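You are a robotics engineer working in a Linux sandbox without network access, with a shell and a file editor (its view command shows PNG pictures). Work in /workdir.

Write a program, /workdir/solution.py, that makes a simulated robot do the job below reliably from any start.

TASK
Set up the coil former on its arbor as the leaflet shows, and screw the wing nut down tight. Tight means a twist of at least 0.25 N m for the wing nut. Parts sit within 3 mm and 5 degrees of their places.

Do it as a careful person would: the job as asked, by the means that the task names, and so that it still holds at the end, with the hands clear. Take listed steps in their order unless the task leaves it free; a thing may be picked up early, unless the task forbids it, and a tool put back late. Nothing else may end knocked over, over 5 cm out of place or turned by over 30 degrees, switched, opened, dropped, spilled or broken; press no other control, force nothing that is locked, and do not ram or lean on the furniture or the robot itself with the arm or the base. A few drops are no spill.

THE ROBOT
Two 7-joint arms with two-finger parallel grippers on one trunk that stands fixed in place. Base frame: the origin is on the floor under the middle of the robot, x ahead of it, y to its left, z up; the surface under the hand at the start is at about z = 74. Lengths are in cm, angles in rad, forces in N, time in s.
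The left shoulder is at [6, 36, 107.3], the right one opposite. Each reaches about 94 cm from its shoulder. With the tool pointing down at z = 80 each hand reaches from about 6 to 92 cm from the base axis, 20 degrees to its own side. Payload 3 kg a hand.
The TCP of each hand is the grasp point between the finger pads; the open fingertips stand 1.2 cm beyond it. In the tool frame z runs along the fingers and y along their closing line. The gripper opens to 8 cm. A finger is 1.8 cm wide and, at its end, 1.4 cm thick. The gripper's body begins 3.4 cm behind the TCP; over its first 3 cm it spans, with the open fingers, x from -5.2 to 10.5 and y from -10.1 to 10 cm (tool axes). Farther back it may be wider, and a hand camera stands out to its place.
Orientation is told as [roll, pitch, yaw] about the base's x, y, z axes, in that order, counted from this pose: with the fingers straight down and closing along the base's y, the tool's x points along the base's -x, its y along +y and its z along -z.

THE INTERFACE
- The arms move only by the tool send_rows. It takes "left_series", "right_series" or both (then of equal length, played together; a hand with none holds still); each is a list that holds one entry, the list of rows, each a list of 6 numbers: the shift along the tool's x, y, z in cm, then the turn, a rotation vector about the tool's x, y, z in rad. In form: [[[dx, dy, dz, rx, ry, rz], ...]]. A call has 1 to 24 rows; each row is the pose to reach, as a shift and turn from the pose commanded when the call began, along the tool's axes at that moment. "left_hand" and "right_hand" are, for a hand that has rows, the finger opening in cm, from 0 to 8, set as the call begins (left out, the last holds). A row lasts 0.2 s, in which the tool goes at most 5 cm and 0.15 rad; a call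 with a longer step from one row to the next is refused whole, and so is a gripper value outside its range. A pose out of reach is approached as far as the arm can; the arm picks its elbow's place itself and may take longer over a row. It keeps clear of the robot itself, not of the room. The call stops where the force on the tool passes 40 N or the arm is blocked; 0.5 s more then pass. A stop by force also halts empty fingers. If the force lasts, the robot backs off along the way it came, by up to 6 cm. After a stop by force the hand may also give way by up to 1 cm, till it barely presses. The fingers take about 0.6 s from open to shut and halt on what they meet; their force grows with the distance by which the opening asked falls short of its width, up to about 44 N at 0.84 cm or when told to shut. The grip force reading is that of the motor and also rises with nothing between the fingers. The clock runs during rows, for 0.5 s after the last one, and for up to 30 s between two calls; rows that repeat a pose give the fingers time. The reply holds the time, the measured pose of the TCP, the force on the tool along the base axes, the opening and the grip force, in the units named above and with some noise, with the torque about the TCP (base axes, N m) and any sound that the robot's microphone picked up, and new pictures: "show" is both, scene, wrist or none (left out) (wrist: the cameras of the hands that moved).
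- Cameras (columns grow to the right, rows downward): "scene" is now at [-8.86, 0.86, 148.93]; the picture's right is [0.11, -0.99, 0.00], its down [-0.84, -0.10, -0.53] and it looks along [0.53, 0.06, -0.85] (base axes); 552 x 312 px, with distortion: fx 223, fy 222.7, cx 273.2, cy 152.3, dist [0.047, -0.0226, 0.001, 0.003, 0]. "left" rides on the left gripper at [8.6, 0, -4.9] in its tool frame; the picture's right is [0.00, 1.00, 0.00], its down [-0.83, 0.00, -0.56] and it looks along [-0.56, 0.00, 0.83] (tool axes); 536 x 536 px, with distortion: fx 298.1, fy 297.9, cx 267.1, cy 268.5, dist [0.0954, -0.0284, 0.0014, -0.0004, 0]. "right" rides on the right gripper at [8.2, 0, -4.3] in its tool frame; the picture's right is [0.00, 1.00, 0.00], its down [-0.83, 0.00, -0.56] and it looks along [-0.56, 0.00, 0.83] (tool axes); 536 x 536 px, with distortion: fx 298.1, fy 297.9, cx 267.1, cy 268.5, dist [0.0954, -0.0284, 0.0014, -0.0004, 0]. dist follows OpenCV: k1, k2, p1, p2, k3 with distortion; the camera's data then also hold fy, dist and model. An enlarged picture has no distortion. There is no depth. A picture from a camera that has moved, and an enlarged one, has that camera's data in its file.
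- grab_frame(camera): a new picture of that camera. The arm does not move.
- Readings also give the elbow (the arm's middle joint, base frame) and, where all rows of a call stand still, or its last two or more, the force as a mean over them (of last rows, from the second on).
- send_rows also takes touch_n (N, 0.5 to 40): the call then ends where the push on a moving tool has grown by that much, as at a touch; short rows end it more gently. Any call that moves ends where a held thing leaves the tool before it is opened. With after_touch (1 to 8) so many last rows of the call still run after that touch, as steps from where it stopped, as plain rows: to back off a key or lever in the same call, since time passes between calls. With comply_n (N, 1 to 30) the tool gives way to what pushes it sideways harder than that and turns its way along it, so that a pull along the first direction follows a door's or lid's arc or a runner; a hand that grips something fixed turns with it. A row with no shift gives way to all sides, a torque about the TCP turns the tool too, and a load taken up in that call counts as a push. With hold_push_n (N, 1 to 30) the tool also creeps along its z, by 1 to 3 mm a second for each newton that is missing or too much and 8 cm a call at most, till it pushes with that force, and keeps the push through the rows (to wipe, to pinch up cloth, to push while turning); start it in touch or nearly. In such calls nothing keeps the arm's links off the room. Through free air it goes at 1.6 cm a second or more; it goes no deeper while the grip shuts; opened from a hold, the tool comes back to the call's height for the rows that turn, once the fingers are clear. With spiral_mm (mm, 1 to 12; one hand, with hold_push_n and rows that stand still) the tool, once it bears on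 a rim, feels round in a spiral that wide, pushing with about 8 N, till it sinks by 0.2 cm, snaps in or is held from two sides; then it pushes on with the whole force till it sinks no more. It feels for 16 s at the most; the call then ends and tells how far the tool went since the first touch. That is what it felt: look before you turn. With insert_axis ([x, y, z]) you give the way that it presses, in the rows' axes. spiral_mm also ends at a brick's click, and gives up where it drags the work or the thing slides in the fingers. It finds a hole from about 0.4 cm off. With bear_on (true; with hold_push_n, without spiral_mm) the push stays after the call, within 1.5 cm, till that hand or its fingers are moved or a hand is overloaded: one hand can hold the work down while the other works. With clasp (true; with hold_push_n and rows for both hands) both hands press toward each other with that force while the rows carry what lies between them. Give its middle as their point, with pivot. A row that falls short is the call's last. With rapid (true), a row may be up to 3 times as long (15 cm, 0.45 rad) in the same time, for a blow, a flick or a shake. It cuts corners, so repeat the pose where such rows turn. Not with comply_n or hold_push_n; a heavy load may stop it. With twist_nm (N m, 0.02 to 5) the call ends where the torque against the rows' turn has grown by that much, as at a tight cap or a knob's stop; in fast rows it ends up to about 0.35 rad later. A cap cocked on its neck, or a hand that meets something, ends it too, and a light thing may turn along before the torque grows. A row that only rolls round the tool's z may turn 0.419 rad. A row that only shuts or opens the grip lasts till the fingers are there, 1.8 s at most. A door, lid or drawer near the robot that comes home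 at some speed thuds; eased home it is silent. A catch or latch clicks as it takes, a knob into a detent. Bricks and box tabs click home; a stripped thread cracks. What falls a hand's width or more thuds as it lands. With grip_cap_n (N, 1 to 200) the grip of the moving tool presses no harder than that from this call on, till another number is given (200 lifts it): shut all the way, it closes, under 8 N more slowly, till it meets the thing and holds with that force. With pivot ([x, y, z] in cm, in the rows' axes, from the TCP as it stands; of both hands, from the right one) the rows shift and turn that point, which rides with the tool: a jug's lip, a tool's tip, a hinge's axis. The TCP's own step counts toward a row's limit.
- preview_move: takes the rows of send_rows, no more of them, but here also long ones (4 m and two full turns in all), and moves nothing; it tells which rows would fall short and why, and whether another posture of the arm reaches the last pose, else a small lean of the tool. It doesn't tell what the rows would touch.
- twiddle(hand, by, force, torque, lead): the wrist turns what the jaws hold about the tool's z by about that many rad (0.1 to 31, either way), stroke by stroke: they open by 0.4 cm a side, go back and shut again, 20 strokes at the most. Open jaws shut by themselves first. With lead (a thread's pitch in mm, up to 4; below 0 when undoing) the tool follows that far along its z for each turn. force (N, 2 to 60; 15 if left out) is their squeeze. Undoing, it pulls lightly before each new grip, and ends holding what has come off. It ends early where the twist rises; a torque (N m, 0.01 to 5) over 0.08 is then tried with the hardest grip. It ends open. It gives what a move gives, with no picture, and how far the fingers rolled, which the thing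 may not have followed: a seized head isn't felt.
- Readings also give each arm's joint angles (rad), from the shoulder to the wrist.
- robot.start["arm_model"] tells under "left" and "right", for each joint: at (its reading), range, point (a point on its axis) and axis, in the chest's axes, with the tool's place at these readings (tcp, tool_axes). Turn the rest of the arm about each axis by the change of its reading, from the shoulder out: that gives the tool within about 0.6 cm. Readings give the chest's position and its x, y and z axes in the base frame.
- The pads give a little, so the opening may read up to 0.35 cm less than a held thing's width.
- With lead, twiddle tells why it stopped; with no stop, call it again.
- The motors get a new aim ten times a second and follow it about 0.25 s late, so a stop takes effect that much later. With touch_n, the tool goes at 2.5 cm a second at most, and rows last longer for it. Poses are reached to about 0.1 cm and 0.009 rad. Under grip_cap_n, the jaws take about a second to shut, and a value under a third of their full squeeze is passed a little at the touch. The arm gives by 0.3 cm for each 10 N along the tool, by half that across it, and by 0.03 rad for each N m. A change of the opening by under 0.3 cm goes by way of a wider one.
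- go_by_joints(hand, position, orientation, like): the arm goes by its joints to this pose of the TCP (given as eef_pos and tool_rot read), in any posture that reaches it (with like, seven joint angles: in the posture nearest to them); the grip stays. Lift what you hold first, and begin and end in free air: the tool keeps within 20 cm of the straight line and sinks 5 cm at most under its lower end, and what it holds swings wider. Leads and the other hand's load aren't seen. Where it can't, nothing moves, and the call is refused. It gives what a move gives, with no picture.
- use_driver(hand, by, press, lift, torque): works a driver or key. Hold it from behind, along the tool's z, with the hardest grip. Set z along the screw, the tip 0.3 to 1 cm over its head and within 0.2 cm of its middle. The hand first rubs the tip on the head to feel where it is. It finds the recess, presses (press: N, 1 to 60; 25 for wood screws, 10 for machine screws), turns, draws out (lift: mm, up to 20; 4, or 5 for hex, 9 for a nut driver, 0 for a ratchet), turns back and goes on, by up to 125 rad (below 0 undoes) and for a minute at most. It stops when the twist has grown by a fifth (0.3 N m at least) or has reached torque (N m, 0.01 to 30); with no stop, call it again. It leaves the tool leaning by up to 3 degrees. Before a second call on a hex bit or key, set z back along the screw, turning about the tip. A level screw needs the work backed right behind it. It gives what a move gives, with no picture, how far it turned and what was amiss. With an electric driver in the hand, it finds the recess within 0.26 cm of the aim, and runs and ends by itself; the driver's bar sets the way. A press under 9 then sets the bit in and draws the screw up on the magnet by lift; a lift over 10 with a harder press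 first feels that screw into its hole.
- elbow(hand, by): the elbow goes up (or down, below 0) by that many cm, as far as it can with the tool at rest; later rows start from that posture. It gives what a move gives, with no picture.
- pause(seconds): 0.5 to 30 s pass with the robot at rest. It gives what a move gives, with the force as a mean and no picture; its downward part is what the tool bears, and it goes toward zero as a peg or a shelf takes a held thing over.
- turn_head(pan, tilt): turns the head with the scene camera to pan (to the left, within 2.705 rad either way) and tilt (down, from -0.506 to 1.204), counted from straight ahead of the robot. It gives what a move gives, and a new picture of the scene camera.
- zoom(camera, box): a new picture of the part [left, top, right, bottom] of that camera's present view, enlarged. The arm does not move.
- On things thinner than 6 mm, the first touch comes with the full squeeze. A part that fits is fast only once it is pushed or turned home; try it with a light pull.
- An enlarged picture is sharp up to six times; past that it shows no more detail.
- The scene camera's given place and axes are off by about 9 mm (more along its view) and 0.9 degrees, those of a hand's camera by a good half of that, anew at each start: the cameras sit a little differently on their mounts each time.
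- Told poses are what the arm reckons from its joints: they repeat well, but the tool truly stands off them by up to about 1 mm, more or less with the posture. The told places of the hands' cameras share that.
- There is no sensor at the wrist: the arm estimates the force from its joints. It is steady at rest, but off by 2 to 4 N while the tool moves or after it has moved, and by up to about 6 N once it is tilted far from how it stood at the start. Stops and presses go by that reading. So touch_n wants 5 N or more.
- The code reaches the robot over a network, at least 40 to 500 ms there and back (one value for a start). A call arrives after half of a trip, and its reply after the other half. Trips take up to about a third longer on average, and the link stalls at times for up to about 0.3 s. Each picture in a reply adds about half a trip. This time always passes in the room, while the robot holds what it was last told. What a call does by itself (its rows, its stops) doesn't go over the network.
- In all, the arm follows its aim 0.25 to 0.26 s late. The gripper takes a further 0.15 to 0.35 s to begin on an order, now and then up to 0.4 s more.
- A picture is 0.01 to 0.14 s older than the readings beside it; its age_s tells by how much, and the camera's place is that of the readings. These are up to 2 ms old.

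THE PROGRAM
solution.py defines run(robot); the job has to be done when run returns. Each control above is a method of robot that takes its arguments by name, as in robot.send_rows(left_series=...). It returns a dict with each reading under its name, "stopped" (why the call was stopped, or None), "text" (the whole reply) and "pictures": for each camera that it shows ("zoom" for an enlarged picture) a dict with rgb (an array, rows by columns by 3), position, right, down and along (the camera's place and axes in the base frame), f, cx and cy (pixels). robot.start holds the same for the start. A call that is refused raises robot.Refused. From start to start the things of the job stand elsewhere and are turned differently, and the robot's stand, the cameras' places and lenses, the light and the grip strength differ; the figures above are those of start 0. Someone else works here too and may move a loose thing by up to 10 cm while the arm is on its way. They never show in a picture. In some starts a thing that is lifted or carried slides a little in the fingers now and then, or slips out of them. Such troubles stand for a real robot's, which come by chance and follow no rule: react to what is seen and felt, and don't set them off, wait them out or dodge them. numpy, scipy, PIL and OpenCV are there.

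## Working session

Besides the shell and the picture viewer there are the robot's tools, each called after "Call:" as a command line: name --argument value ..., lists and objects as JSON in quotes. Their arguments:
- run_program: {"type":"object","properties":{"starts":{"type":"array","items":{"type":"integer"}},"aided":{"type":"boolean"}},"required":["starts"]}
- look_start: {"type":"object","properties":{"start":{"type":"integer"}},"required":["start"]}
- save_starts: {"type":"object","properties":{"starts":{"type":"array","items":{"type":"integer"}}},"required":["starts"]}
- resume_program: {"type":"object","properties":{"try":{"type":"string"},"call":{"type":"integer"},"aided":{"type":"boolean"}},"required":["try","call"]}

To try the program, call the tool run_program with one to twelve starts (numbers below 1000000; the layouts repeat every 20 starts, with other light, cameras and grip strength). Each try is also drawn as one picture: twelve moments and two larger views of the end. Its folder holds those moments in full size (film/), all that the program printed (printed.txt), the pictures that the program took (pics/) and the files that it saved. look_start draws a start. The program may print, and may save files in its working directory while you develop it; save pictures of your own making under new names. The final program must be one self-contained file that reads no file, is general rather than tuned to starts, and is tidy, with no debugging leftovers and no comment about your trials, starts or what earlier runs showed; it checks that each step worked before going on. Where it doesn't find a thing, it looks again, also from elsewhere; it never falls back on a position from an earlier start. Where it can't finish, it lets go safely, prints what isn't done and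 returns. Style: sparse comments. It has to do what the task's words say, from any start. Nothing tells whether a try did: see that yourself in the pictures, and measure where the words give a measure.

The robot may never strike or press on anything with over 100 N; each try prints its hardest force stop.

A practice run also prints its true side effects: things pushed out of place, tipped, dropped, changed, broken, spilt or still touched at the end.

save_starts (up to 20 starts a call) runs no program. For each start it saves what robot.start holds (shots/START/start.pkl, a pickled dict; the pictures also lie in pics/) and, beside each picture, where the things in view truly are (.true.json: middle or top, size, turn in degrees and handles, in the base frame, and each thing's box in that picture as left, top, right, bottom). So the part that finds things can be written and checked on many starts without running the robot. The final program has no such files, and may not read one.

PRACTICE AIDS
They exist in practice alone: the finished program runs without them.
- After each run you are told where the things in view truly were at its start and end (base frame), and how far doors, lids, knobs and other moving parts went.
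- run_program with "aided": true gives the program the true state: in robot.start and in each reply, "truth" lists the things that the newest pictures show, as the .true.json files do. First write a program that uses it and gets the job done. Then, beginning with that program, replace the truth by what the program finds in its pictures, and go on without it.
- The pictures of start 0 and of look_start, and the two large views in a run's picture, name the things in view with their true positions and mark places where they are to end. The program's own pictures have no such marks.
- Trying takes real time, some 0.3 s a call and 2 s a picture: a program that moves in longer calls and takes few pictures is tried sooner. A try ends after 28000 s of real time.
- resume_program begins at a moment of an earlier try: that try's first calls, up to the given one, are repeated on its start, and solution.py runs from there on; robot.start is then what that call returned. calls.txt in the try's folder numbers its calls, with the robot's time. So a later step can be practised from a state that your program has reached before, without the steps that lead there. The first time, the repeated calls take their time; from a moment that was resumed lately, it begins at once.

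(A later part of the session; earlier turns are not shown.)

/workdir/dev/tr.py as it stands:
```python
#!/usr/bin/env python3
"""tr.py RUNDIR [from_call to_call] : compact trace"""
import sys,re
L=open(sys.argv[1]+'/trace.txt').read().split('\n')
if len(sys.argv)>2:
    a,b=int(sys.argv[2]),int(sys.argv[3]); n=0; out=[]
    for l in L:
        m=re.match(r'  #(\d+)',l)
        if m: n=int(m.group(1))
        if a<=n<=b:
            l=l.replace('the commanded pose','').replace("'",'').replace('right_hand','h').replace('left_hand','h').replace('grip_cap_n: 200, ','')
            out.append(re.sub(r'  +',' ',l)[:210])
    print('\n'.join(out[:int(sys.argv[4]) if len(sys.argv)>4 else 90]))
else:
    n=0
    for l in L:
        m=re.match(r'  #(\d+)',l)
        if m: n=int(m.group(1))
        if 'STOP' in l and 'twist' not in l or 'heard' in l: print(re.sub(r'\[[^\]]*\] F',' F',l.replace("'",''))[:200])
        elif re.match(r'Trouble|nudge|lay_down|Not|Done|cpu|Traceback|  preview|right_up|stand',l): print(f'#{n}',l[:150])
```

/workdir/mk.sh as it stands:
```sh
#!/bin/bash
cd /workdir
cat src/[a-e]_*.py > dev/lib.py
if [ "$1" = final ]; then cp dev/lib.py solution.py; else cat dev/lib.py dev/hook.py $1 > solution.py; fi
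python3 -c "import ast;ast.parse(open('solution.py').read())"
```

```bash
cd /workdir && cat src/d_job.py; ls src
```

```text
# ---------------------------------------------------------------- the job

OVER = BENCH + 15.5
SEEN = 0.45
TIGHT = 0.45

# How far a fit may stray along and about a part's axes.
LYING, TUMBLED = (1, 1, 0, 0, 0, 0.3), (1, 1, 1, 0.3, 0.3, 0.3)
IN_HAND, ON_STUD = (0.7, 0.15, 0.4, 0.03, 0.15, 0.05), (0.1, 0.1, 0.4, 0.04, 0.04, 0.2)


class Part:
    def __init__(self, shape, pose, leeway=LYING):
        self.shape, self.pose, self.leeway = shape, pose, leeway

    @property
    def points(self):
        return put(self.pose, self.shape.cloud)

    def gap(self, points):
        return self.shape.distance(put(inv(self.pose), points)).min(initial=9)


class Grasp:
    """`approach` is the open hand in the part's frame, `held` the part in the hand once the fingers have centred it."""

    def __init__(self, shape, height, flip, turn, aside, shift, pitch, across):
        hold = tool((shift, 0, height + 0.5 * abs(pitch)), across * np.pi / 2, pitch)
        self.approach = level(0, 0, 0, flip + turn) @ shifted(hold, 0, aside, 0)
        self.held = inv(hold)
        self.span = (5.0 if shape is NUT else shape.length) if across else shape.width
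        self.opening = min(8.0, self.span + 1.4 + 2 * abs(aside) + (shape is NUT) * 3.7 * abs(turn))
        self.upright = not (pitch or across)
        self.cost = (0.5 * abs(aside) + 0.3 * abs(shift) + 2 * abs(pitch) + 0.6 * across
                     + (shape is NUT) * abs(turn) + (shape is CHEEK) * 2 * (height - 0.8))


def grasps(shape):
    heights = {CHEEK: (0.8, 1.3), LARGE: (1.8,), SMALL: (1.6,)}.get(shape, (1.35,))
    turns = {COLLAR: np.arange(0, 3, np.pi / 12), NUT: (0, 0.4, -0.4, 0.8, -0.8)}.get(shape, (0,))
    shifts = {CHEEK: (0, 1, -1), LARGE: (0, 1, -1, 2, -2), SMALL: (0, 1, -1)}.get(shape, (0,))
    asides = {CHEEK: (0, 0.6, -0.6), LARGE: (0, 1.2, -1.2)}.get(shape, (0, 1.6, -1.6))
    for height, flip, pitch in itertools.product(heights, (0, np.pi), (0, 0.22, -0.22, 0.42, -0.42)):
        for turn, aside, shift in itertools.product(turns, asides, shifts):
            if not (shape is NUT and turn and aside):
                yield Grasp(shape, height, flip, turn, aside, shift, pitch, False)
        if shape in (SMALL, NUT):
            yield Grasp(shape, height, flip, 0, 0, 0, pitch, True)


class Job:
    def __init__(self, robot):
        self.robot = robot
        self.left, self.right = self.arms = Arm(robot, "left"), Arm(robot, "right")
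        self.arm = self.right
        self.arbor = self.foot = self.overview = self.load = None
        self.loose, self.rests = [], []
        self.built = 0

    def use(self, arm):
        for other in self.arms:
            if other is not arm:
                other.park()
        self.arm = arm
        if self.arbor is not None:
            if arm.arbor is None:
                self.calibrate()
            self.arbor = arm.arbor

    def stack(self, count):
        return [(shape, shifted(self.arbor, 0, 0, seat)) for shape, seat in zip(LEAFLET_ORDER[:count], SEATS)]

    def height(self, T):
        return T[2, 3] - self.arbor[2, 3]

    # finding things

    def find_arbor(self):
        scene = self.robot.start["pictures"]["scene"]
        aim = scene["position"] + scene["along"] * (BENCH - scene["position"][2]) / scene["along"][2]
        for arm in self.arms:
            arm.rise(BENCH + 37)
        for arm, dx, dy in [(self.right, 4, -5), (self.left, 4, 15), (self.right, 15, -20), (self.right, -10, -10)]:
            self.use(arm)
            arm.travel(tool([min(aim[0] + dx, 62), aim[1] + dy, BENCH + 34], 0, 0.45), BENCH + 34)
            view = arm.snap()
            for T, _ in proposals(view, ARBOR, view.eye + (3, 0, 0), 36, BENCH, bench_tint(view), 2):
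                T = T @ level(0, 0, 0, np.pi * (T[:2, 1] @ T[:2, 3] < 0))
                T, support = sighting(arm.zoom(put(T, ARBOR.cloud), 2), T)
                if support > SEEN:
                    self.arbor = level(*T[:2, 3], BENCH, yaw_of(T))
                    return self.use(arm)
        raise Trouble("the arbor was not found")

    def calibrate(self):
        arm, middle = self.arm, self.arbor[:3, 3] + 4.5 * UP
        views, sightings, readings = [], [], []
        for turn, pitch in [(-1.5, 0.45), (-0.5, 0.0), (0.5, 0.5), (1.5, 0.0), (1.0, 0.3), (-1.0, 0.15), (0.0, 0.3)]:
            pose = arm.viewpoint(middle, 23, arm.midway(middle) + arm.sign * turn, pitch)
            if arm.strain(pose) > 1 or not arm.reaches(pose):
                continue
            arm.travel(pose, OVER + 2)
            view = arm.zoom(put(self.arbor, ARBOR.cloud), 1.8, self.stack(self.built))
            T, support = sighting(view, self.arbor)
            if support > SEEN:
                views, sightings, readings = views + [view], sightings + [T], readings + [arm.reading]
            if len(views) >= 4:
                arbor, fix, support = calibrate(views, sightings, self.arbor)
                if support > SEEN:
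                    arm.arbor, arm.fix = arbor, fix
                    return arm.refit_mount(readings, views)
        raise Trouble(f"the {arm.side} camera could not make out the arbor")

    def missing(self):
        wanted = LEAFLET_ORDER[self.built:]
        return [shape for shape in dict.fromkeys(wanted) if len(self.lying(shape)) < wanted.count(shape)]

    def lying(self, shape):
        return [part for part in self.loose if part.shape is shape]

    def take_stock(self):
        """Finds the parts that are not yet on the arbor."""
        for x, y in [(0, -5), (14, -8), (-14, -8), (0, -16)]:
            middle = put(self.arbor, np.array([x, y, 0]))
            pose = self.arm.viewpoint(middle, 42, yaw_of(self.arbor) + np.pi / 2, 0.5)
            if self.missing() and self.arm.strain(pose) < 1:
                self.arm.travel(pose, OVER)
                view = self.arm.snap()
                if self.foot is None:
                    self.overview, self.foot = view, leaflet_foot(view, self.arbor, bench_tint(view))
                for shape in self.missing() if self.foot is not None else ():
                    self.spot(view, middle, shape)
        self.rests = self.rests or [Part(REST, shifted(part.pose, 0, 0, -REST_TOP))
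                                    for part in self.lying(CHEEK) if self.height(part.pose) > 1]

    def spot(self, view, middle, shape):
        height = middle[2] + REST_TOP * (shape is CHEEK)
        for T, _ in proposals(view, shape, middle, 34, height, bench_tint(view), LEAFLET_ORDER.count(shape) + 3):
            taken = [self.arbor] + [part.pose for part in self.loose]
            if shape in self.missing() and put(inv(self.foot), T[:3, 3])[1] < -1 and all(apart(T, S) > 2.5 for S in taken):
                close = self.close_up(Part(shape, T), 1.5)
                guesses = [T @ level(0, 0, 0, yaw) for yaw in (np.arange(0, np.pi, np.pi / 16) if shape is NUT else [0])]
                if shape is CHEEK:
                    ray = T[:3, 3] - view.eye
                    guesses.append(shifted(T, *(-REST_TOP * ray / ray[2])))
                T, support = best_fit(close, shape, guesses, 1.0, LYING)
                if support > SEEN:
                    self.loose.append(Part(shape, T))

    def close_up(self, part, margin):
        return self.arm.zoom(part.points, margin, [(ARBOR, self.arbor), *self.stack(self.built)])

    def confirm(self, part, reach):
        T, support = best_fit(self.close_up(part, reach + 0.5), part.shape, [part.pose], reach, part.leeway)
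        if support < SEEN or apart(T, part.pose) > 1.5 * reach:
            raise Trouble(f"the {part.shape.name} is not where it was")
        part.pose = T

    def in_hand(self):
        """Measures anew how the load sits in the fingers."""
        shape, T = self.load.shape, self.arm.pose @ self.load.pose
        view = self.arm.zoom(put(T, shape.cloud), 0.8)
        found = [best_fit(view, shape, [T], 0.1, IN_HAND)]
        if found[0][1] < 0.72:
            guesses = [T @ frame(R=spin(0, tilt, 0)) for tilt in np.arange(-0.4, 0.41, 0.1)]
            found.append(best_fit(view, shape, guesses, 1.2, IN_HAND))
        T, support = max(found, key=lambda entry: entry[1])
        if support < SEEN:
            raise Trouble(f"the {shape.name} does not sit in the fingers as it should")
        self.load.pose = inv(self.arm.pose) @ T

    def on_stud(self, heights, yaws):
        """Looks, from where the hand is, for the part of this step on the stud. Gives its pose or None."""
        shape = LEAFLET_ORDER[self.built]
        guesses = [self.arbor @ level(0, 0, z, yaw) for z in heights for yaw in (yaws if shape is not COLLAR else [0])]
        view = self.arm.zoom(np.vstack([put(T, shape.cloud) for T in guesses]), 1.0, [(ARBOR, self.arbor)])
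        T, support = best_fit(view, shape, guesses, 0.1, ON_STUD)
        return T if support > SEEN else None

    # planning

    def obstacles(self, part, step):
        """Points of everything but this part, as things will stand at this step."""
        things = [Part(*entry) for entry in [(ARBOR, self.arbor), *self.stack(step)]] + self.rests
        things += [other for other in self.loose if other is not part and other.shape in LEAFLET_ORDER[step:]]
        return np.vstack([thing.points for thing in things])

    def before_leaflet(self, points):
        _, y, z = put(inv(self.foot), points).T
        return (z * np.sin(LEAFLET_LEAN) - y * np.cos(LEAFLET_LEAN)).min()

    def room(self, arm, T, opening, points):
        """The least gap between the hand and the points, the leaflet or the bench."""
        body, jaws = arm.body(), fingers(opening)
        hull, tips = put(T, corners(body)), put(T, corners(jaws))
        lowest = tips[:, 2].min()
        P = put(inv(T), points[(points[:, 2] > lowest - 0.08) & (np.linalg.norm(points - T[:3, 3], axis=1) < 19)])
        return min(*[solid.distance(P).min(initial=9) for solid in body + jaws], self.before_leaflet(hull),
                   self.before_leaflet(tips), hull[:, 2].min() - BENCH, 1 + 5 * (lowest - self.arbor[2, 3]))

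    def seat(self, arm):
        """The arbor's pose, end for end if that spares the wrist."""
        return min((self.arbor @ level(0, 0, 0, yaw) for yaw in (0, np.pi)),
                   key=lambda S: abs(wrap(yaw_of(S) - arm.midway(S[:3, 3]))))

    def plans(self, part, step, to_fit):
        """Arms and grasps that can take a part at this step, the best first; with to_fit, on to the arbor."""
        points, found = self.obstacles(part, step), []
        for arm, grasp in itertools.product(self.arms, grasps(part.shape)):
            if to_fit and not grasp.upright:
                continue
            T = part.pose @ grasp.approach
            poses = [T, shifted(T, 0, 0, 14)] + [self.seat(arm) @ tool((0, 0, PIN_TOP), 0)] * to_fit
            strain = max(map(arm.strain, poses))
            room = self.room(arm, T, grasp.opening, points) if strain < 1 else 0
            if room > 0.35:
                cost = grasp.cost + 2 * max(0, 1 - room) + max(strain, 4 * strain - 2.55) + 0.5 * (arm is self.left)
                found.append((cost, arm, grasp))
        return [entry[1:] for entry in sorted(found, key=lambda entry: entry[0])]

    def free_spots(self, part):
        """Places of bare bench in front of the arbor, the nearest first."""
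        points, bench = self.obstacles(part, self.built), bench_tint(self.overview)
        around = corners([disc(d, 0, 0) for d in np.arange(2, part.shape.length + 5, 2)])
        spots = [self.arbor @ level(x, y, 0, 0) for x in range(-24, 25, 3) for y in range(-6, -25, -3)]
        for spot in sorted(spots, key=lambda spot: apart(spot, part.pose)):
            pixels = self.overview.project(put(spot, around))
            bare = np.linalg.norm(tints(self.overview.colours(pixels[None])[0]) - bench, axis=1) < 0.15
            gap = np.linalg.norm(points[:, :2] - spot[:2, 3], axis=1).min() - part.shape.length / 2
            if gap > 3.5 and apart(spot, self.arbor) > 12 and (bare & self.overview.holds(pixels)).mean() > 0.95:
                yield spot

    def shoves(self, part):
        """Ways to slide a part into the open with one finger of the open hand, the best first."""
        points, found = self.obstacles(part, self.built), []
        for angle, length in itertools.product(yaw_of(self.arbor) + np.arange(12) * np.pi / 6, (2.5, 4, 6)):
            heading = np.array([np.cos(angle), np.sin(angle), 0])
            end = Part(part.shape, shifted(part.pose, *(length * heading)))
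            out, gap = apart(end.pose, self.arbor), min(end.gap(points), self.before_leaflet(end.points))
            if gap < 0.3 or out > max(15, apart(part.pose, self.arbor)):
                continue
            middle = part.points.mean(axis=0)
            behind = middle + heading * (((part.points - middle) @ heading).min() - 1.9)
            for arm, quarter, finger, pitch in itertools.product(self.arms, range(4), (4.7, -4.7), (0, 0.35, -0.35)):
                T = tool([*behind[:2], self.arbor[2, 3] + 1.4 + 0.5 * abs(pitch)], angle + quarter * np.pi / 2, pitch)
                start = T @ frame((0, finger, 0))
                gain = min(out, 13) + min(gap, 3) - abs(pitch) - (arm is not self.arm)
                found.append((gain, arm, [shifted(start, *(k * heading)) for k in np.linspace(0, length + 1, 3)]))
        for _, arm, path in sorted(found, key=lambda entry: -entry[0]):
            if (arm.strain(path[0]) < 0.95 and self.room(arm, path[0], 8, np.vstack([points, part.points])) > 0.35
                    and all(self.room(arm, T, 8, points) > 0.35 for T in path[1:])):
                yield arm, path

    # handling

    def pick(self, part, plans):
        """Takes a part by the first plan that the arm can follow."""
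        for arm, grasp in plans[:12]:
            self.use(arm)
            T = part.pose @ grasp.approach
            if arm.reaches(shifted(T, 0, 0, 14), T):
                break
        else:
            raise Trouble(f"the {part.shape.name} is out of reach")
        arm.travel(shifted(T, 0, 0, 7), OVER, grasp.opening)
        self.confirm(part, 1.0)
        T = part.pose @ grasp.approach
        if self.room(arm, T, grasp.opening, self.obstacles(part, self.built)) < 0.15:
            raise Trouble(f"there is no room to take the {part.shape.name}")
        arm.go(shifted(T, 0, 0, 5), 1.5)
        if arm.go(T, 0.5, touch_n=9) and arm.pose[2, 3] > T[2, 3] + 0.3:
            raise Trouble(f"the hand met something over the {part.shape.name}")
        self.confirm(part, 0.5)
        if abs(arm.grip(0) - grasp.span + 0.1) > 0.4:
            arm.grip(grasp.opening)
            raise Trouble(f"the fingers missed the {part.shape.name}")
        self.loose.remove(part)
        self.load = Part(part.shape, grasp.held)

    def carry(self, goal):
        """Takes the load to a pose, no higher above the bench than the things on the way ask for."""
        arm, shape = self.arm, self.load.shape
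        points = self.obstacles(None, self.built)

        def lowest(T):
            near = apart(T, self.arbor) < 7 + shape.length / 2 and apart(goal, self.arbor) < 3
            for z in np.arange(goal[2, 3] if near else BENCH + 4.8, OVER, 1.0):
                S = shifted(T, 0, 0, z - T[2, 3])
                load = Part(shape, S @ self.load.pose)
                if load.gap(points) > 0.9 and (near or self.room(arm, S, arm.opening, points) > 1.5):
                    return z
            return OVER

        way = [arm.pose, *arm.line(arm.pose, goal, 3.0)]
        heights = np.maximum([lowest(T) for T in way], np.r_[arm.pose[2, 3], np.zeros(len(way) - 2), goal[2, 3]])
        heights = np.minimum(np.maximum.accumulate(heights), np.maximum.accumulate(heights[::-1])[::-1])
        marks = [arm.pose]
        for k, z in enumerate(np.maximum(heights[:-1], heights[1:])):
            marks += [shifted(T, 0, 0, z - T[2, 3]) for T in way[k:k + 2]]
        legs = [(a, b) for a, b in zip(marks, marks[1:] + [goal]) if np.abs(a - b).max() > 1e-6]
        arm.arrive(goal, arm.follow([T for a, b in legs for T in arm.line(a, b, 3.1, 0.14)]))
        if arm.opening < 1:
            raise Trouble(f"the {shape.name} slipped out of the fingers")

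    def release(self):
        self.arm.grip(min(8.0, self.arm.opening + 1.2))
        self.load = None
        self.arm.rise(OVER, 2.0)

    def lay_down(self):
        """Sets the load on bare bench, where it can be taken anew."""
        arm, shape, held = self.arm, self.load.shape, self.load.pose
        for spot in self.free_spots(Part(shape, arm.pose @ held)):
            parts = [Part(shape, spot @ level(0, 0, 0, yaw)) for yaw in np.arange(4) * np.pi / 2]
            for part in sorted(parts, key=lambda part: arm.strain(part.pose @ inv(held))):
                T = part.pose @ inv(held)
                if (arm.strain(T) < 0.9 and self.room(arm, T, 8, self.obstacles(part, self.built)) > 0.6
                        and self.plans(part, LEAFLET_ORDER.index(shape, self.built), True)):
                    self.carry(shifted(T, 0, 0, 2.5))
                    arm.go(shifted(T, 0, 0, -0.1), 0.3, touch_n=7)
                    self.release()
                    return self.loose.append(part)
        raise Trouble(f"there is no free place for the {shape.name}")

    def nudge(self, part):
        """Slides a part that cannot be grasped. Tells whether there was a way to."""
        for arm, path in itertools.islice(self.shoves(part), 12):
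            self.use(arm)
            if arm.reaches(shifted(path[0], 0, 0, 14), *path):
                arm.travel(shifted(path[0], 0, 0, 11), OVER, 8)
                if arm.go(path[0], 0.5, touch_n=9) or arm.go(path[-1], 0.4, touch_n=12):
                    raise Trouble(f"the hand met something beside the {part.shape.name}")
                arm.go(shifted(path[-1], *(0.4 * unit(path[0][:3, 3] - path[-1][:3, 3]))), 0.5)
                self.loose.remove(part)
                self.take_stock()
                return True
        return False

    def make_way(self):
        """Moves one part that could not be taken when its turn comes. Tells whether it moved one."""
        for step, shape in list(enumerate(LEAFLET_ORDER))[self.built:]:
            parts = self.lying(shape)
            if (shape is CHEEK and step > self.built) or any(self.plans(part, step, True) for part in parts):
                continue
            for part in parts:
                plans = self.plans(part, self.built, False)
                if plans:
                    self.pick(part, plans)
                    self.lay_down()
                if plans or self.nudge(part):
                    return True
        return False

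    # building

    def bring_over(self, seat, aside=(0, 0, 0)):
        """Holds the load level just over the stud."""
        self.carry(shifted(seat, 0, 0, STUD_TOP + 1.2) @ inv(self.load.pose))
        self.in_hand()
        goal = seat @ level(*aside[:2], STUD_TOP + 0.6, aside[2]) @ inv(self.load.pose)
        if self.arm.go(goal, 0.5, touch_n=15):
            raise Trouble(f"the {self.load.shape.name} met something over the stud")
        self.arm.line_up(goal)

    def slip_on(self):
        """Lowers the load over stud and pins as far as the hand can follow, and lets it slide home."""
        arm, shape = self.arm, self.load.shape
        for aside in [(0, 0, 0), (0, 0, 0), (0.15, 0, 0), (-0.15, 0, 0), (0, 0.15, 0.03), (0, -0.15, -0.03)]:
            self.bring_over(self.seat(arm), aside)
            start = self.height(arm.pose @ self.load.pose)
            end = max(SEATS[self.built] + 0.05, start - self.height(arm.pose) + STUD_TOP - PALM_GAP)
            arm.lift(end - start, 0.3, touch_n=18)
            if self.height(arm.pose @ self.load.pose) < max(end + 0.35, PIN_TOP - 1.0):
                return self.release()
        raise Trouble(f"the {shape.name} would not go on the arbor")

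    def check_step(self):
        """Counts the step as done if its part is seen in its seat. Tells whether the part is on the stud at all."""
        shape, seat, any_yaw = LEAFLET_ORDER[self.built], SEATS[self.built], np.arange(0, np.pi, np.pi / 26)
        self.arm.travel(self.seat(self.arm) @ tool((0, 0, OVER - BENCH), 0), OVER, 8)
        searches = [([seat], [0]), (np.arange(seat, STUD_TOP + 0.3, 0.25), [0]), ([PIN_TOP], any_yaw)]
        for heights, yaws in searches if shape is not NUT else [([seat, seat + 0.5, THREAD_TOP], any_yaw)]:
            T = self.on_stud(heights, yaws)
            if T is not None:
                if shape is not NUT and abs(self.height(T) - seat) < 0.28 and tilt_of(T) < 0.07:
                    self.built += 1
                else:
                    self.loose.append(Part(shape, T, ON_STUD))
                return True
        return False

    def start_nut(self):
        """Sets the nut on the stud and gives it its first turn under a light push."""
        arm, middle = self.arm, self.arm.midway(self.arbor[:3, 3])
        for aside in [(0, 0, 0), (0, 0, 0), (0.15, 0, 0), (-0.15, 0, 0), (0, 0.15, 0), (0, -0.15, 0)]:
            self.bring_over(level(*self.arbor[:3, 3], middle + 2.0), aside)
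            arm.lift(THREAD_TOP - 0.3 - self.height(arm.pose @ self.load.pose), 0.15, touch_n=9)
            if self.height(arm.pose @ self.load.pose) < STUD_TOP - 0.05:
                arm.twist(2.0 + np.pi / 2, 0.25, hold_push_n=4, twist_nm=0.3)
                self.load = None
                return THREAD_TOP
        raise Trouble("the wing nut would not go on the stud")

    def screw_down(self, height):
        """Turns the nut by half turns, gripping it anew where it is seen, till it bears on the collar."""
        arm, middle, seat = self.arm, self.arm.midway(self.arbor[:3, 3]), SEATS[-1]
        stopped = None
        for _ in range(24):
            arm.grip(6.5)
            nut = self.on_stud([height], np.arange(0, np.pi, np.pi / 26))
            if nut is None:
                raise Trouble("the wing nut is not on the stud")
            height, yaw = self.height(nut), middle + 1 + wrap(yaw_of(nut) - middle - 1, np.pi)
            arm.twist(arm.angles(arm.pose)[0] - yaw, 0.3)
            arm.line_up(tool([*nut[:2, 3], self.arbor[2, 3] + max(height, seat) + 1.5], yaw))
            free = arm.torque[2]
            if abs(arm.grip(0) - NUT.width) > 0.4:
                arm.grip(6.5)
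                raise Trouble("the fingers missed the wing nut")
            if stopped and height < seat + 0.25 and self.tighten(free):
                return
            if stopped and height > seat + 0.4:
                arm.twist(-min(1.0, middle + 2.6 - yaw), 0.15, THREAD_PITCH)
            push = {"hold_push_n": 4} if height > THREAD_TOP - 0.05 else {"pitch": THREAD_PITCH}
            stopped = arm.twist(arm.angles(arm.pose)[0] - middle + np.pi / 2, 0.25 if height > seat + 0.25 else 0.13,
                                twist_nm=0.3, **push)
        raise Trouble("the wing nut does not run down")

    def tighten(self, free):
        """Turns on in small steps. Tells whether the twist that goes when the fingers let go was enough."""
        arm = self.arm
        for _ in range(30):
            arm.twist(0.02, 0.008)
            twist = arm.torque[2]
            if twist - free > TIGHT + 0.1:
                arm.grip(6.5)
                if twist - arm.torque[2] > TIGHT:
                    print(f"The wing nut is tight: {twist - arm.torque[2]:.2f} N m.")
                    return True
                free = arm.torque[2]
                arm.grip(0)
        return False

    def next_step(self):
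        shape = LEAFLET_ORDER[self.built]
        choices = [(part, self.plans(part, self.built, True)) for part in self.lying(shape)]
        if not choices:
            raise Trouble(f"no {shape.name} was found")
        part, plans = min(choices, key=lambda entry: (not entry[1], apart(entry[0].pose, self.arbor)))
        if shape is NUT and part.leeway is ON_STUD:
            self.arm.travel(self.seat(self.arm) @ tool((0, 0, self.height(part.pose) + 1.5), 0), OVER, 6.5)
            self.screw_down(self.height(part.pose))
        else:
            self.pick(part, plans)
            if shape is not NUT:
                self.slip_on()
                if not self.check_step():
                    raise Trouble(f"the {shape.name} is not on the arbor")
                return
            self.screw_down(self.start_nut())
        self.built += 1

    def get_bearings(self):
        """Empties the hand and finds out how things stand."""
        if self.load is not None and self.arm.grip(0) > 1.0:
            self.lay_down()
        self.load, self.loose = None, []
        self.arm.rise(OVER, 2.0)
        if self.arbor is None:
            self.find_arbor()
        if self.foot is None:
            self.use(self.left)
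            self.use(self.right)
        else:
            self.check_step()
        self.take_stock()

    def build(self):
        troubles, in_doubt = 0, True
        while self.built < len(LEAFLET_ORDER) and troubles < 10:
            try:
                if in_doubt:
                    self.get_bearings()
                    in_doubt = False
                if not self.make_way():
                    self.next_step()
            except (Trouble, self.robot.Refused) as trouble:
                print(f"Trouble: {trouble}")
                troubles, in_doubt = troubles + 1, True
        self.arm.park()


def run(robot):
    Job(robot).build()
a_shapes.py
b_vision.py
c_arm.py
d_job.py
```

```bash
cd /workdir && ./mk.sh
```

```text
(no output)
```

Call:
run_program --starts '[7,0,9]' --aided true

```text
start 7: the program ran to its end; ended at 532 s after 368 calls; force stops 0; side effects: none; picture: runs/020_start7/film.png
truly, at the start (base frame, cm): former cheek middle [32.8, 16.8, 75.9], turned -92.0 degrees; large former block middle [46.2, -23.9, 74.8], turned 178.0 degrees; former cheek middle [41.6, 16.8, 75.9], turned -90.0 degrees; small former block middle [46.8, -15.7, 74.8], turned -29.0 degrees; former cheek middle [50.4, 16.8, 75.9], turned -88.0 degrees; clamp collar middle [57.8, -13.5, 74.5], turned 40.0 degrees; wing nut middle [37.2, -15.8, 75.2], turned -125.0 degrees; scrap tray middle [53.5, 38.0, 75.2], turned -90.0 degrees; clutch spindle middle [51.0, 52.3, 79.6], turned -90.0 degrees; cheek rest middle [41.6, 16.8, 74.8], turned -90.0 degrees; gear cover middle [51.0, 54.0, 79.8], turned -90.0 degrees; stripped gear middle [51.0, 54.7, 78.6], turned -90.0 degrees; coil former leaflet middle [72.4, 0.5, 87.3], turned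 -89.0 degrees; gearbox leaflet middle [73.4, 54.0, 87.3], turned -90.0 degrees
truly, at the end (base frame, cm): former cheek middle [51.0, -1.0, 82.6], turned -90.0 degrees; large former block middle [51.0, -1.0, 79.5], turned -90.0 degrees; former cheek middle [51.0, -1.0, 80.5], turned -90.0 degrees; former cheek middle [51.0, -1.0, 78.4], turned -90.0 degrees; clamp collar middle [51.0, -1.0, 83.4], turned 149.0 degrees; wing nut middle [41.4, -15.9, 74.8], turned -106.0 degrees; gear cover middle [51.0, 54.0, 79.8], turned -90.0 degrees; clutch spindle middle [51.0, 52.3, 79.6], turned -90.0 degrees; stripped gear middle [51.0, 54.7, 78.6], turned -90.0 degrees; scrap tray middle [53.5, 38.0, 75.2], turned -90.0 degrees; new gear middle [52.0, 68.5, 77.0], turned -90.0 degrees
Trouble: the right hand did not get to its place (stopped in row 7 (right hand): the held thing left the tool; the commanded pose is now the measured one)
Trouble: the right hand did not get to its place (stopped in row 11 (right hand): the held thing left the tool; the commanded pose is now the measured one)
Trouble: the right hand did not get to its place (stopped in row 9 (right hand): the held thing left the tool; the commanded pose is now the measured one)
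Trouble: no wing nut was found
Trouble: no wing nut was found
Trouble: no wing nut was found
Trouble: no wing nut was found
Trouble: no wing nut was found
Trouble: no wing nut was found
Trouble: no wing nut was found

start 0: the program ran to its end; ended at 506 s after 368 calls; force stops 0; side effects: none; picture: runs/020_start0/film.png
truly, at the start (base frame, cm): former cheek middle [29.2, 18.9, 75.9], turned -75.0 degrees; large former block middle [27.2, -18.4, 74.8], turned -7.0 degrees; former cheek middle [37.6, 21.5, 75.9], turned -73.0 degrees; small former block middle [28.3, 3.8, 74.8], turned 55.0 degrees; former cheek middle [46.0, 24.2, 75.9], turned -71.0 degrees; clamp collar middle [53.6, 3.3, 74.5], turned 94.0 degrees; wing nut middle [41.3, -17.9, 75.2], turned -123.0 degrees; coil former leaflet middle [67.2, 3.8, 87.3], turned -91.0 degrees; scrap tray middle [48.5, 43.0, 75.2], turned -90.0 degrees; cheek rest middle [37.6, 21.5, 74.8], turned -73.0 degrees; clutch spindle middle [46.0, 57.3, 79.6], turned -90.0 degrees; gear cover middle [46.0, 59.0, 79.8], turned -90.0 degrees; stripped gear middle [46.0, 59.7, 78.6], turned -90.0 degrees; gearbox leaflet middle [68.3, 59.0, 87.3], turned -90.0 degrees
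truly, at the end (base frame, cm): former cheek middle [34.4, 14.4, 75.4], turned -79.0 degrees; large former block middle [27.2, -18.4, 74.8], turned -7.0 degrees; former cheek middle [46.0, 4.0, 78.4], turned -90.0 degrees; small former block middle [28.3, 3.8, 74.8], turned 55.0 degrees; former cheek middle [46.0, 4.0, 78.9], turned -90.0 degrees; clamp collar middle [40.1, -7.9, 74.5], turned -99.0 degrees; wing nut middle [41.3, -17.9, 75.2], turned -123.0 degrees; gear cover middle [46.0, 59.0, 79.8], turned -90.0 degrees; clutch spindle middle [46.0, 57.3, 79.6], turned -90.0 degrees; stripped gear middle [46.0, 59.7, 78.6], turned -90.0 degrees; scrap tray middle [48.5, 43.0, 75.2], turned -90.0 degrees; new gear middle [47.0, 73.5, 77.0], turned -90.0 degrees
Trouble: the right hand did not get to its place (stopped in row 9 (right hand): the held thing left the tool; the commanded pose is now the measured one)
Trouble: the cheek is not where it was
Trouble: the cheek is not where it was
Trouble: the cheek is not where it was
Trouble: the cheek is not where it was
Trouble: the cheek is not where it was
Trouble: the cheek is not where it was
Trouble: the cheek is not where it was
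Trouble: the cheek is not where it was
Trouble: the cheek is not where it was

start 9: the program ran to its end; ended at 4090 s after 3330 calls; force stops 6, the hardest at 64 N; side effects: none; picture: runs/020_start9/film.png
truly, at the start (base frame, cm): former cheek middle [29.1, 16.0, 75.9], turned -106.0 degrees; large former block middle [36.2, -6.1, 74.8], turned -70.0 degrees; former cheek middle [37.7, 13.8, 75.9], turned -104.0 degrees; small former block middle [46.2, -26.2, 74.8], turned 109.0 degrees; former cheek middle [46.2, 11.6, 75.9], turned -102.0 degrees; clamp collar middle [33.3, -22.9, 74.5], turned -76.0 degrees; wing nut middle [54.0, -2.4, 75.2], turned 55.0 degrees; coil former leaflet middle [68.1, -2.7, 87.3], turned -90.0 degrees; scrap tray middle [48.5, 33.0, 75.2], turned -90.0 degrees; clutch spindle middle [46.0, 47.3, 79.6], turned -90.0 degrees; gear cover middle [46.0, 49.0, 79.8], turned -90.0 degrees; cheek rest middle [37.7, 13.8, 74.8], turned -104.0 degrees; gearbox leaflet middle [68.4, 49.0, 87.3], turned -90.0 degrees; stripped gear middle [46.0, 49.7, 78.6], turned -90.0 degrees
truly, at the end (base frame, cm): former cheek middle [46.0, -6.0, 82.6], turned -90.0 degrees; former cheek middle [46.0, -6.0, 80.5], turned -90.0 degrees; small former block middle [46.0, -6.0, 81.6], turned 89.0 degrees; former cheek middle [46.0, -6.0, 78.4], turned -90.0 degrees; clamp collar middle [46.0, -6.0, 83.4], turned 13.0 degrees; wing nut middle [46.0, -6.0, 85.1], turned 118.0 degrees; gear cover middle [46.0, 49.0, 79.8], turned -90.0 degrees; clutch spindle middle [46.0, 47.3, 79.6], turned -90.0 degrees; stripped gear middle [46.0, 49.7, 78.6], turned -90.0 degrees; new gear middle [47.0, 63.5, 77.0], turned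 -90.0 degrees; gear block middle [47.0, 63.5, 74.9], turned -90.0 degrees; scrap tray middle [48.5, 33.0, 75.2], turned -90.0 degrees; gearbox leaflet middle [68.4, 49.0, 87.3], turned -90.0 degrees
Trouble: the wing nut does not sit in the fingers as it should
Trouble: the right hand did not get to its place (stopped in row 15 (right hand): the held thing left the tool; the commanded pose is now the measured one)
Trouble: the wing nut does not run down
Trouble: the right hand did not get to its place (stopped in row 3 (right hand): the force on the tool passed its limit at 40 N (the readings are from after the stop); the commanded pose is now the measured one)
Trouble: the wing nut does not run down
Trouble: the right hand did not get to its place (stopped in row 3 (right hand): the held thing left the tool; the commanded pose is now the measured one)
Trouble: the wing nut does not run down
Trouble: the right hand did not get to its place (stopped in row 3 (right hand): the force on the tool passed its limit at 40 N (the readings are from after the stop); the commanded pose is now the measured one)
Trouble: the wing nut does not run down
Trouble: the right hand did not get to its place (stopped in row 3 (right hand): the held thing left the tool; the commanded pose is now the measured one)
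```

```bash
cd /workdir && python3 dev/tr.py runs/020_start7 && python3 dev/tr.py runs/020_start0 && python3 dev/tr.py runs/020_start9 | head -60
```

```text
  #77 t126.1 r n21 {touch_n: 18} -> [-0.55  0.18 12.97]  F[0.7, -0.6, 1.3] Mz 0.14 w3.76 g26.3 STOP stopped in row 7 (right hand): the force on the tool changed by as much as was asked; the commanded 
  #113 t187.2 r n18 {touch_n: 18} -> [-0.17  0.12 12.27]  F[1.5, -0.2, 1.3] Mz 0.05 w2.77 g26.0 STOP stopped in row 7 (right hand): the force on the tool changed by as much as was asked; the commanded
  #132 t216.2 r n15  -> [-10.21 -10.17   4.86]  F[0.9, -0.6, 1.4] Mz 0.02 w0.0 g18.6 STOP stopped in row 7 (right hand): the held thing left the tool; the commanded pose is now the measured one 
#132 Trouble: the right hand did not get to its place (stopped in row 7 (right hand): the held thing left the tool; the commanded pose is now the measured 
  #168 t275.4 r n23  -> [ 9.27  5.08 10.02]  F[0.2, 0.2, 2.3] Mz 0.01 w0.0 g20.0 STOP stopped in row 11 (right hand): the held thing left the tool; the commanded pose is now the measured one 
#168 Trouble: the right hand did not get to its place (stopped in row 11 (right hand): the held thing left the tool; the commanded pose is now the measured
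  #203 t329.9 r n23  -> [ 11.1  -10.23   4.97]  F[0.6, 0.1, 2.0] Mz 0.04 w0.0 g18.0 STOP stopped in row 9 (right hand): the held thing left the tool; the commanded pose is now the measured one 
#203 Trouble: the right hand did not get to its place (stopped in row 9 (right hand): the held thing left the tool; the commanded pose is now the measured 
#224 Trouble: no wing nut was found
#247 Trouble: no wing nut was found
#270 Trouble: no wing nut was found
#293 Trouble: no wing nut was found
#316 Trouble: no wing nut was found
#339 Trouble: no wing nut was found
#362 Trouble: no wing nut was found
#368 cpu 84.611901422
#56 lay_down
  #59 t95.0 r n10 {touch_n: 7} -> [11.94 -5.85  1.75]  F[-0.9, 0.6, 0.1] Mz -0.13 w3.7 g43.9 STOP stopped in row 10 (right hand): the force on the tool changed by as much as was asked; the commanded p
  #104 t168.1 r n14  -> [ -9.27 -10.42  13.06]  F[1.2, -0.4, -1.8] Mz -0.13 w0.0 g30.8 STOP stopped in row 9 (right hand): the held thing left the tool; the commanded pose is now the measured one 
#104 Trouble: the right hand did not get to its place (stopped in row 9 (right hand): the held thing left the tool; the commanded pose is now the measured 
#133 Trouble: the cheek is not where it was
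#162 Trouble: the cheek is not where it was
#191 Trouble: the cheek is not where it was
#221 Trouble: the cheek is not where it was
#249 Trouble: the cheek is not where it was
#278 Trouble: the cheek is not where it was
#307 Trouble: the cheek is not where it was
#336 Trouble: the cheek is not where it was
#365 Trouble: the cheek is not where it was
#368 cpu 135.513036982
#36 nudge wing nut
#169 Trouble: the wing nut does not sit in the fingers as it should
#171 lay_down
  #173 t276.8 r n15  -> [ 8.92 -9.07  3.82]  F[-1.1, 1.0, 0.5] Mz -0.13 w0.0 g29.0 STOP stopped in row 15 (right hand): the held thing left the tool; the commanded pose is now the measured one 
#173 Trouble: the right hand did not get to its place (stopped in row 15 (right hand): the held thing left the tool; the commanded pose is now the measured
  #194 t310.8 r n10 {touch_n: 9} -> [-0.14 -0.11 12.2 ]  F[-2.0, -0.4, 1.6] Mz 0.04 w1.92 g37.9 STOP stopped in row 8 (right hand): the force on the tool changed by as much as was asked; the commanded
#713 Trouble: the wing nut does not run down
  #714 t985.8 r n4  -> [-0.13 -0.14 11.45]  F[2.7, 2.9, -2.3] Mz 0.2 w1.92 g38.2 STOP stopped in row 3 (right hand): the force on the tool passed its limit at 41 N (the readings are from after the sto
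  #715 t986.8 r n3  -> [-0.13 -0.18 12.88]  F[-0.8, 0.2, 5.6] Mz 0.1 w0.0 g29.9 STOP stopped in row 3 (right hand): the force on the tool passed its limit at 40 N (the readings are from after the stop
#715 Trouble: the right hand did not get to its place (stopped in row 3 (right hand): the force on the tool passed its limit at 40 N (the readings are from
#1568 Trouble: the wing nut does not run down
  #1569 t2002.6 r n4  -> [-0.13 -0.12 12.41]  F[-1.7, 0.2, 5.0] Mz 0.95 w1.69 g37.5 STOP stopped in row 3 (right hand): the force on the tool passed its limit at 64 N (the readings are from after the 
  #1570 t2003.8 r n3  -> [-0.2  -0.19 15.21]  F[-3.5, 1.7, -1.5] Mz -0.02 w0.0 g28.7 STOP stopped in row 3 (right hand): the held thing left the tool; the commanded pose is now the measured one 
#1570 Trouble: the right hand did not get to its place (stopped in row 3 (right hand): the held thing left the tool; the commanded pose is now the measured 
#2455 Trouble: the wing nut does not run down
  #2456 t3050.7 r n3  -> [-0.12 -0.14 11.73]  F[1.8, 1.3, -3.3] Mz 0.14 w1.9 g38.2 STOP stopped in row 3 (right hand): the force on the tool passed its limit at 40 N (the readings are from after the s
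  #2457 t3051.7 r n3  -> [-0.13 -0.13 12.5 ]  F[-1.2, 0.6, -1.4] Mz 0.69 w1.66 g37.9 STOP stopped in row 3 (right hand): the force on the tool passed its limit at 40 N (the readings are from after the
#2457 Trouble: the right hand did not get to its place (stopped in row 3 (right hand): the force on the tool passed its limit at 40 N (the readings are from
  #2458 t3052.9 r n3  -> [-0.14 -0.22 15.17]  F[-2.8, 1.3, -0.9] Mz 0.07 w0.0 g27.4 STOP stopped in row 3 (right hand): the held thing left the tool; the commanded pose is now the measured one 
#3326 Trouble: the wing nut does not run down
  #3327 t4083.5 r n4  -> [-0.13 -0.12 11.84]  F[2.2, 0.7, -3.0] Mz 0.08 w1.9 g38.3 STOP stopped in row 3 (right hand): the force on the tool passed its limit at 40 N (the readings are from after the s
  #3328 t4084.8 r n3  -> [-0.17 -0.19 15.41]  F[-3.0, 1.1, -0.2] Mz -0.03 w0.0 g26.8 STOP stopped in row 3 (right hand): the held thing left the tool; the commanded pose is now the measured one 
#3328 Trouble: the right hand did not get to its place (stopped in row 3 (right hand): the held thing left the tool; the commanded pose is now the measured 
#3330 cpu 73.941107636
```

View /workdir/runs/020_start7/film.png

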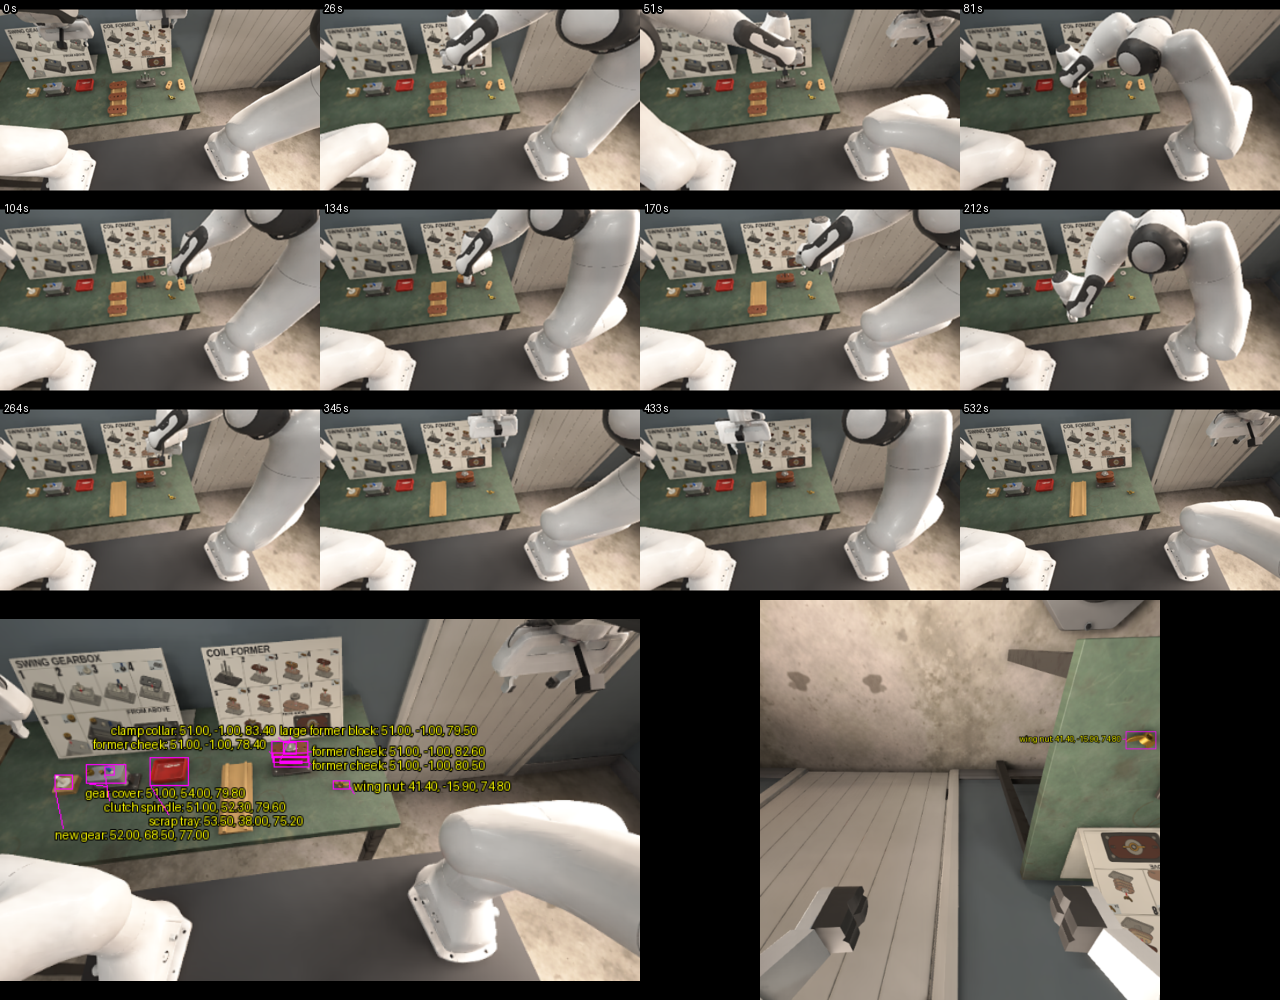

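```bash
cd /workdir && for d in runs/020_start7 runs/020_start0 runs/020_start9 runs/019_start7; do echo $d; ls -l --time-style=full-iso $d | grep -v ' f[0-9]' | head -12; ls $d/pics | wc -l; ls -l --time-style=full-iso $d | grep ' f[0-9]' | sed -n '1p;$p'; done; du -sh runs; df -h /workdir | tail -1
```

```text
runs/020_start7
total 195244
-rw-r--r-- 1 agent agent      7219 1970-01-01 00:00:00.000000000 +0000 calls.txt
drwxr-xr-x 2 agent agent      4096 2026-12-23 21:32:46.868824574 +0000 film
-rw-r--r-- 1 agent agent   1408898 1970-01-01 00:00:00.000000000 +0000 film.png
-rw-r--r-- 1 agent agent 135628267 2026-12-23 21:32:26.040823695 +0000 log.pkl
drwxr-xr-x 2 agent agent     20480 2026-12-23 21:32:20.881667870 +0000 pics
-rw-r--r-- 1 agent agent       683 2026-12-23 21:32:21.444823501 +0000 printed.txt
-rw-r--r-- 1 agent agent     61975 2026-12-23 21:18:44.601041851 +0000 solution.py
-rw-r--r-- 1 agent agent     42085 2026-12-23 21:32:26.040823695 +0000 trace.txt
384
-rw-r--r-- 1 agent agent    413019 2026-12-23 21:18:53.736789434 +0000 f001_find_arbor_arbor.png
-rw-r--r-- 1 agent agent    385018 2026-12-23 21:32:21.444823501 +0000 f159_spot_wing.png
runs/020_start0
total 217256
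-rw-r--r-- 1 agent agent      7159 1970-01-01 00:00:00.000000000 +0000 calls.txt
drwxr-xr-x 2 agent agent      4096 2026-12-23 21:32:44.572824477 +0000 film
-rw-r--r-- 1 agent agent   1333025 1970-01-01 00:00:00.000000000 +0000 film.png
-rw-r--r-- 1 agent agent 149359357 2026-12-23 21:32:16.236823282 +0000 log.pkl
drwxr-xr-x 2 agent agent     20480 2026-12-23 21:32:08.729363788 +0000 pics
-rw-r--r-- 1 agent agent       506 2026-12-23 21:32:09.096822981 +0000 printed.txt
-rw-r--r-- 1 agent agent     61975 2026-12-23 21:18:44.767260850 +0000 solution.py
-rw-r--r-- 1 agent agent     40141 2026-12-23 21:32:16.240823282 +0000 trace.txt
428
-rw-r--r-- 1 agent agent    417140 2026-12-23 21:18:54.708789475 +0000 f001_find_arbor_arbor.png
-rw-r--r-- 1 agent agent    407167 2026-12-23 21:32:09.096822981 +0000 f173_confirm_cheek.png
runs/020_start9
total 175796
-rw-r--r-- 1 agent agent     77328 1970-01-01 00:00:00.000000000 +0000 calls.txt
drwxr-xr-x 2 agent agent      4096 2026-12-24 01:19:03.577397217 +0000 film
-rw-r--r-- 1 agent agent   1343658 1970-01-01 00:00:00.000000000 +0000 film.png
-rw-r--r-- 1 agent agent 127760511 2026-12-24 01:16:46.685391443 +0000 log.pkl
drwxr-xr-x 2 agent agent     12288 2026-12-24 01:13:55.360411366 +0000 pics
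-rw-r--r-- 1 agent agent      1113 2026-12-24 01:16:41.922830380 +0000 printed.txt
-rw-r--r-- 1 agent agent     61975 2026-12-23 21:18:44.915125046 +0000 solution.py
-rw-r--r-- 1 agent agent    381314 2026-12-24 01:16:46.685391443 +0000 trace.txt
310
-rw-r--r-- 1 agent agent    311868 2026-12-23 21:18:54.188789453 +0000 f001_find_arbor_arbor.png
-rw-r--r-- 1 agent agent    344162 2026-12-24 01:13:55.737384232 +0000 f149_on_stud_wing.png
runs/019_start7
total 30484
-rw-r--r-- 1 agent agent     5785 1970-01-01 00:00:00.000000000 +0000 calls.txt
drwxr-xr-x 2 agent agent     4096 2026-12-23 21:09:36.356765924 +0000 film
-rw-r--r-- 1 agent agent  1401360 1970-01-01 00:00:00.000000000 +0000 film.png
-rw-r--r-- 1 agent agent 19852752 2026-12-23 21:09:14.480765002 +0000 log.pkl
drwxr-xr-x 2 agent agent     4096 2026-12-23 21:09:00.345536269 +0000 pics
-rw-r--r-- 1 agent agent        0 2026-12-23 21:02:44.660690729 +0000 printed.txt
-rw-r--r-- 1 agent agent    58271 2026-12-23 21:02:44.159942181 +0000 solution.py
-rw-r--r-- 1 agent agent    14125 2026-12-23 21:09:14.468100041 +0000 trace.txt
52
-rw-r--r-- 1 agent agent   419697 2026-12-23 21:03:00.168749214 +0000 f001_in_hand_wing.png
-rw-r--r-- 1 agent agent   429827 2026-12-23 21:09:00.532764413 +0000 f023_look_wing.png
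1.8G	runs
/dev/vda        252G  3.2G   78G   4% /
```

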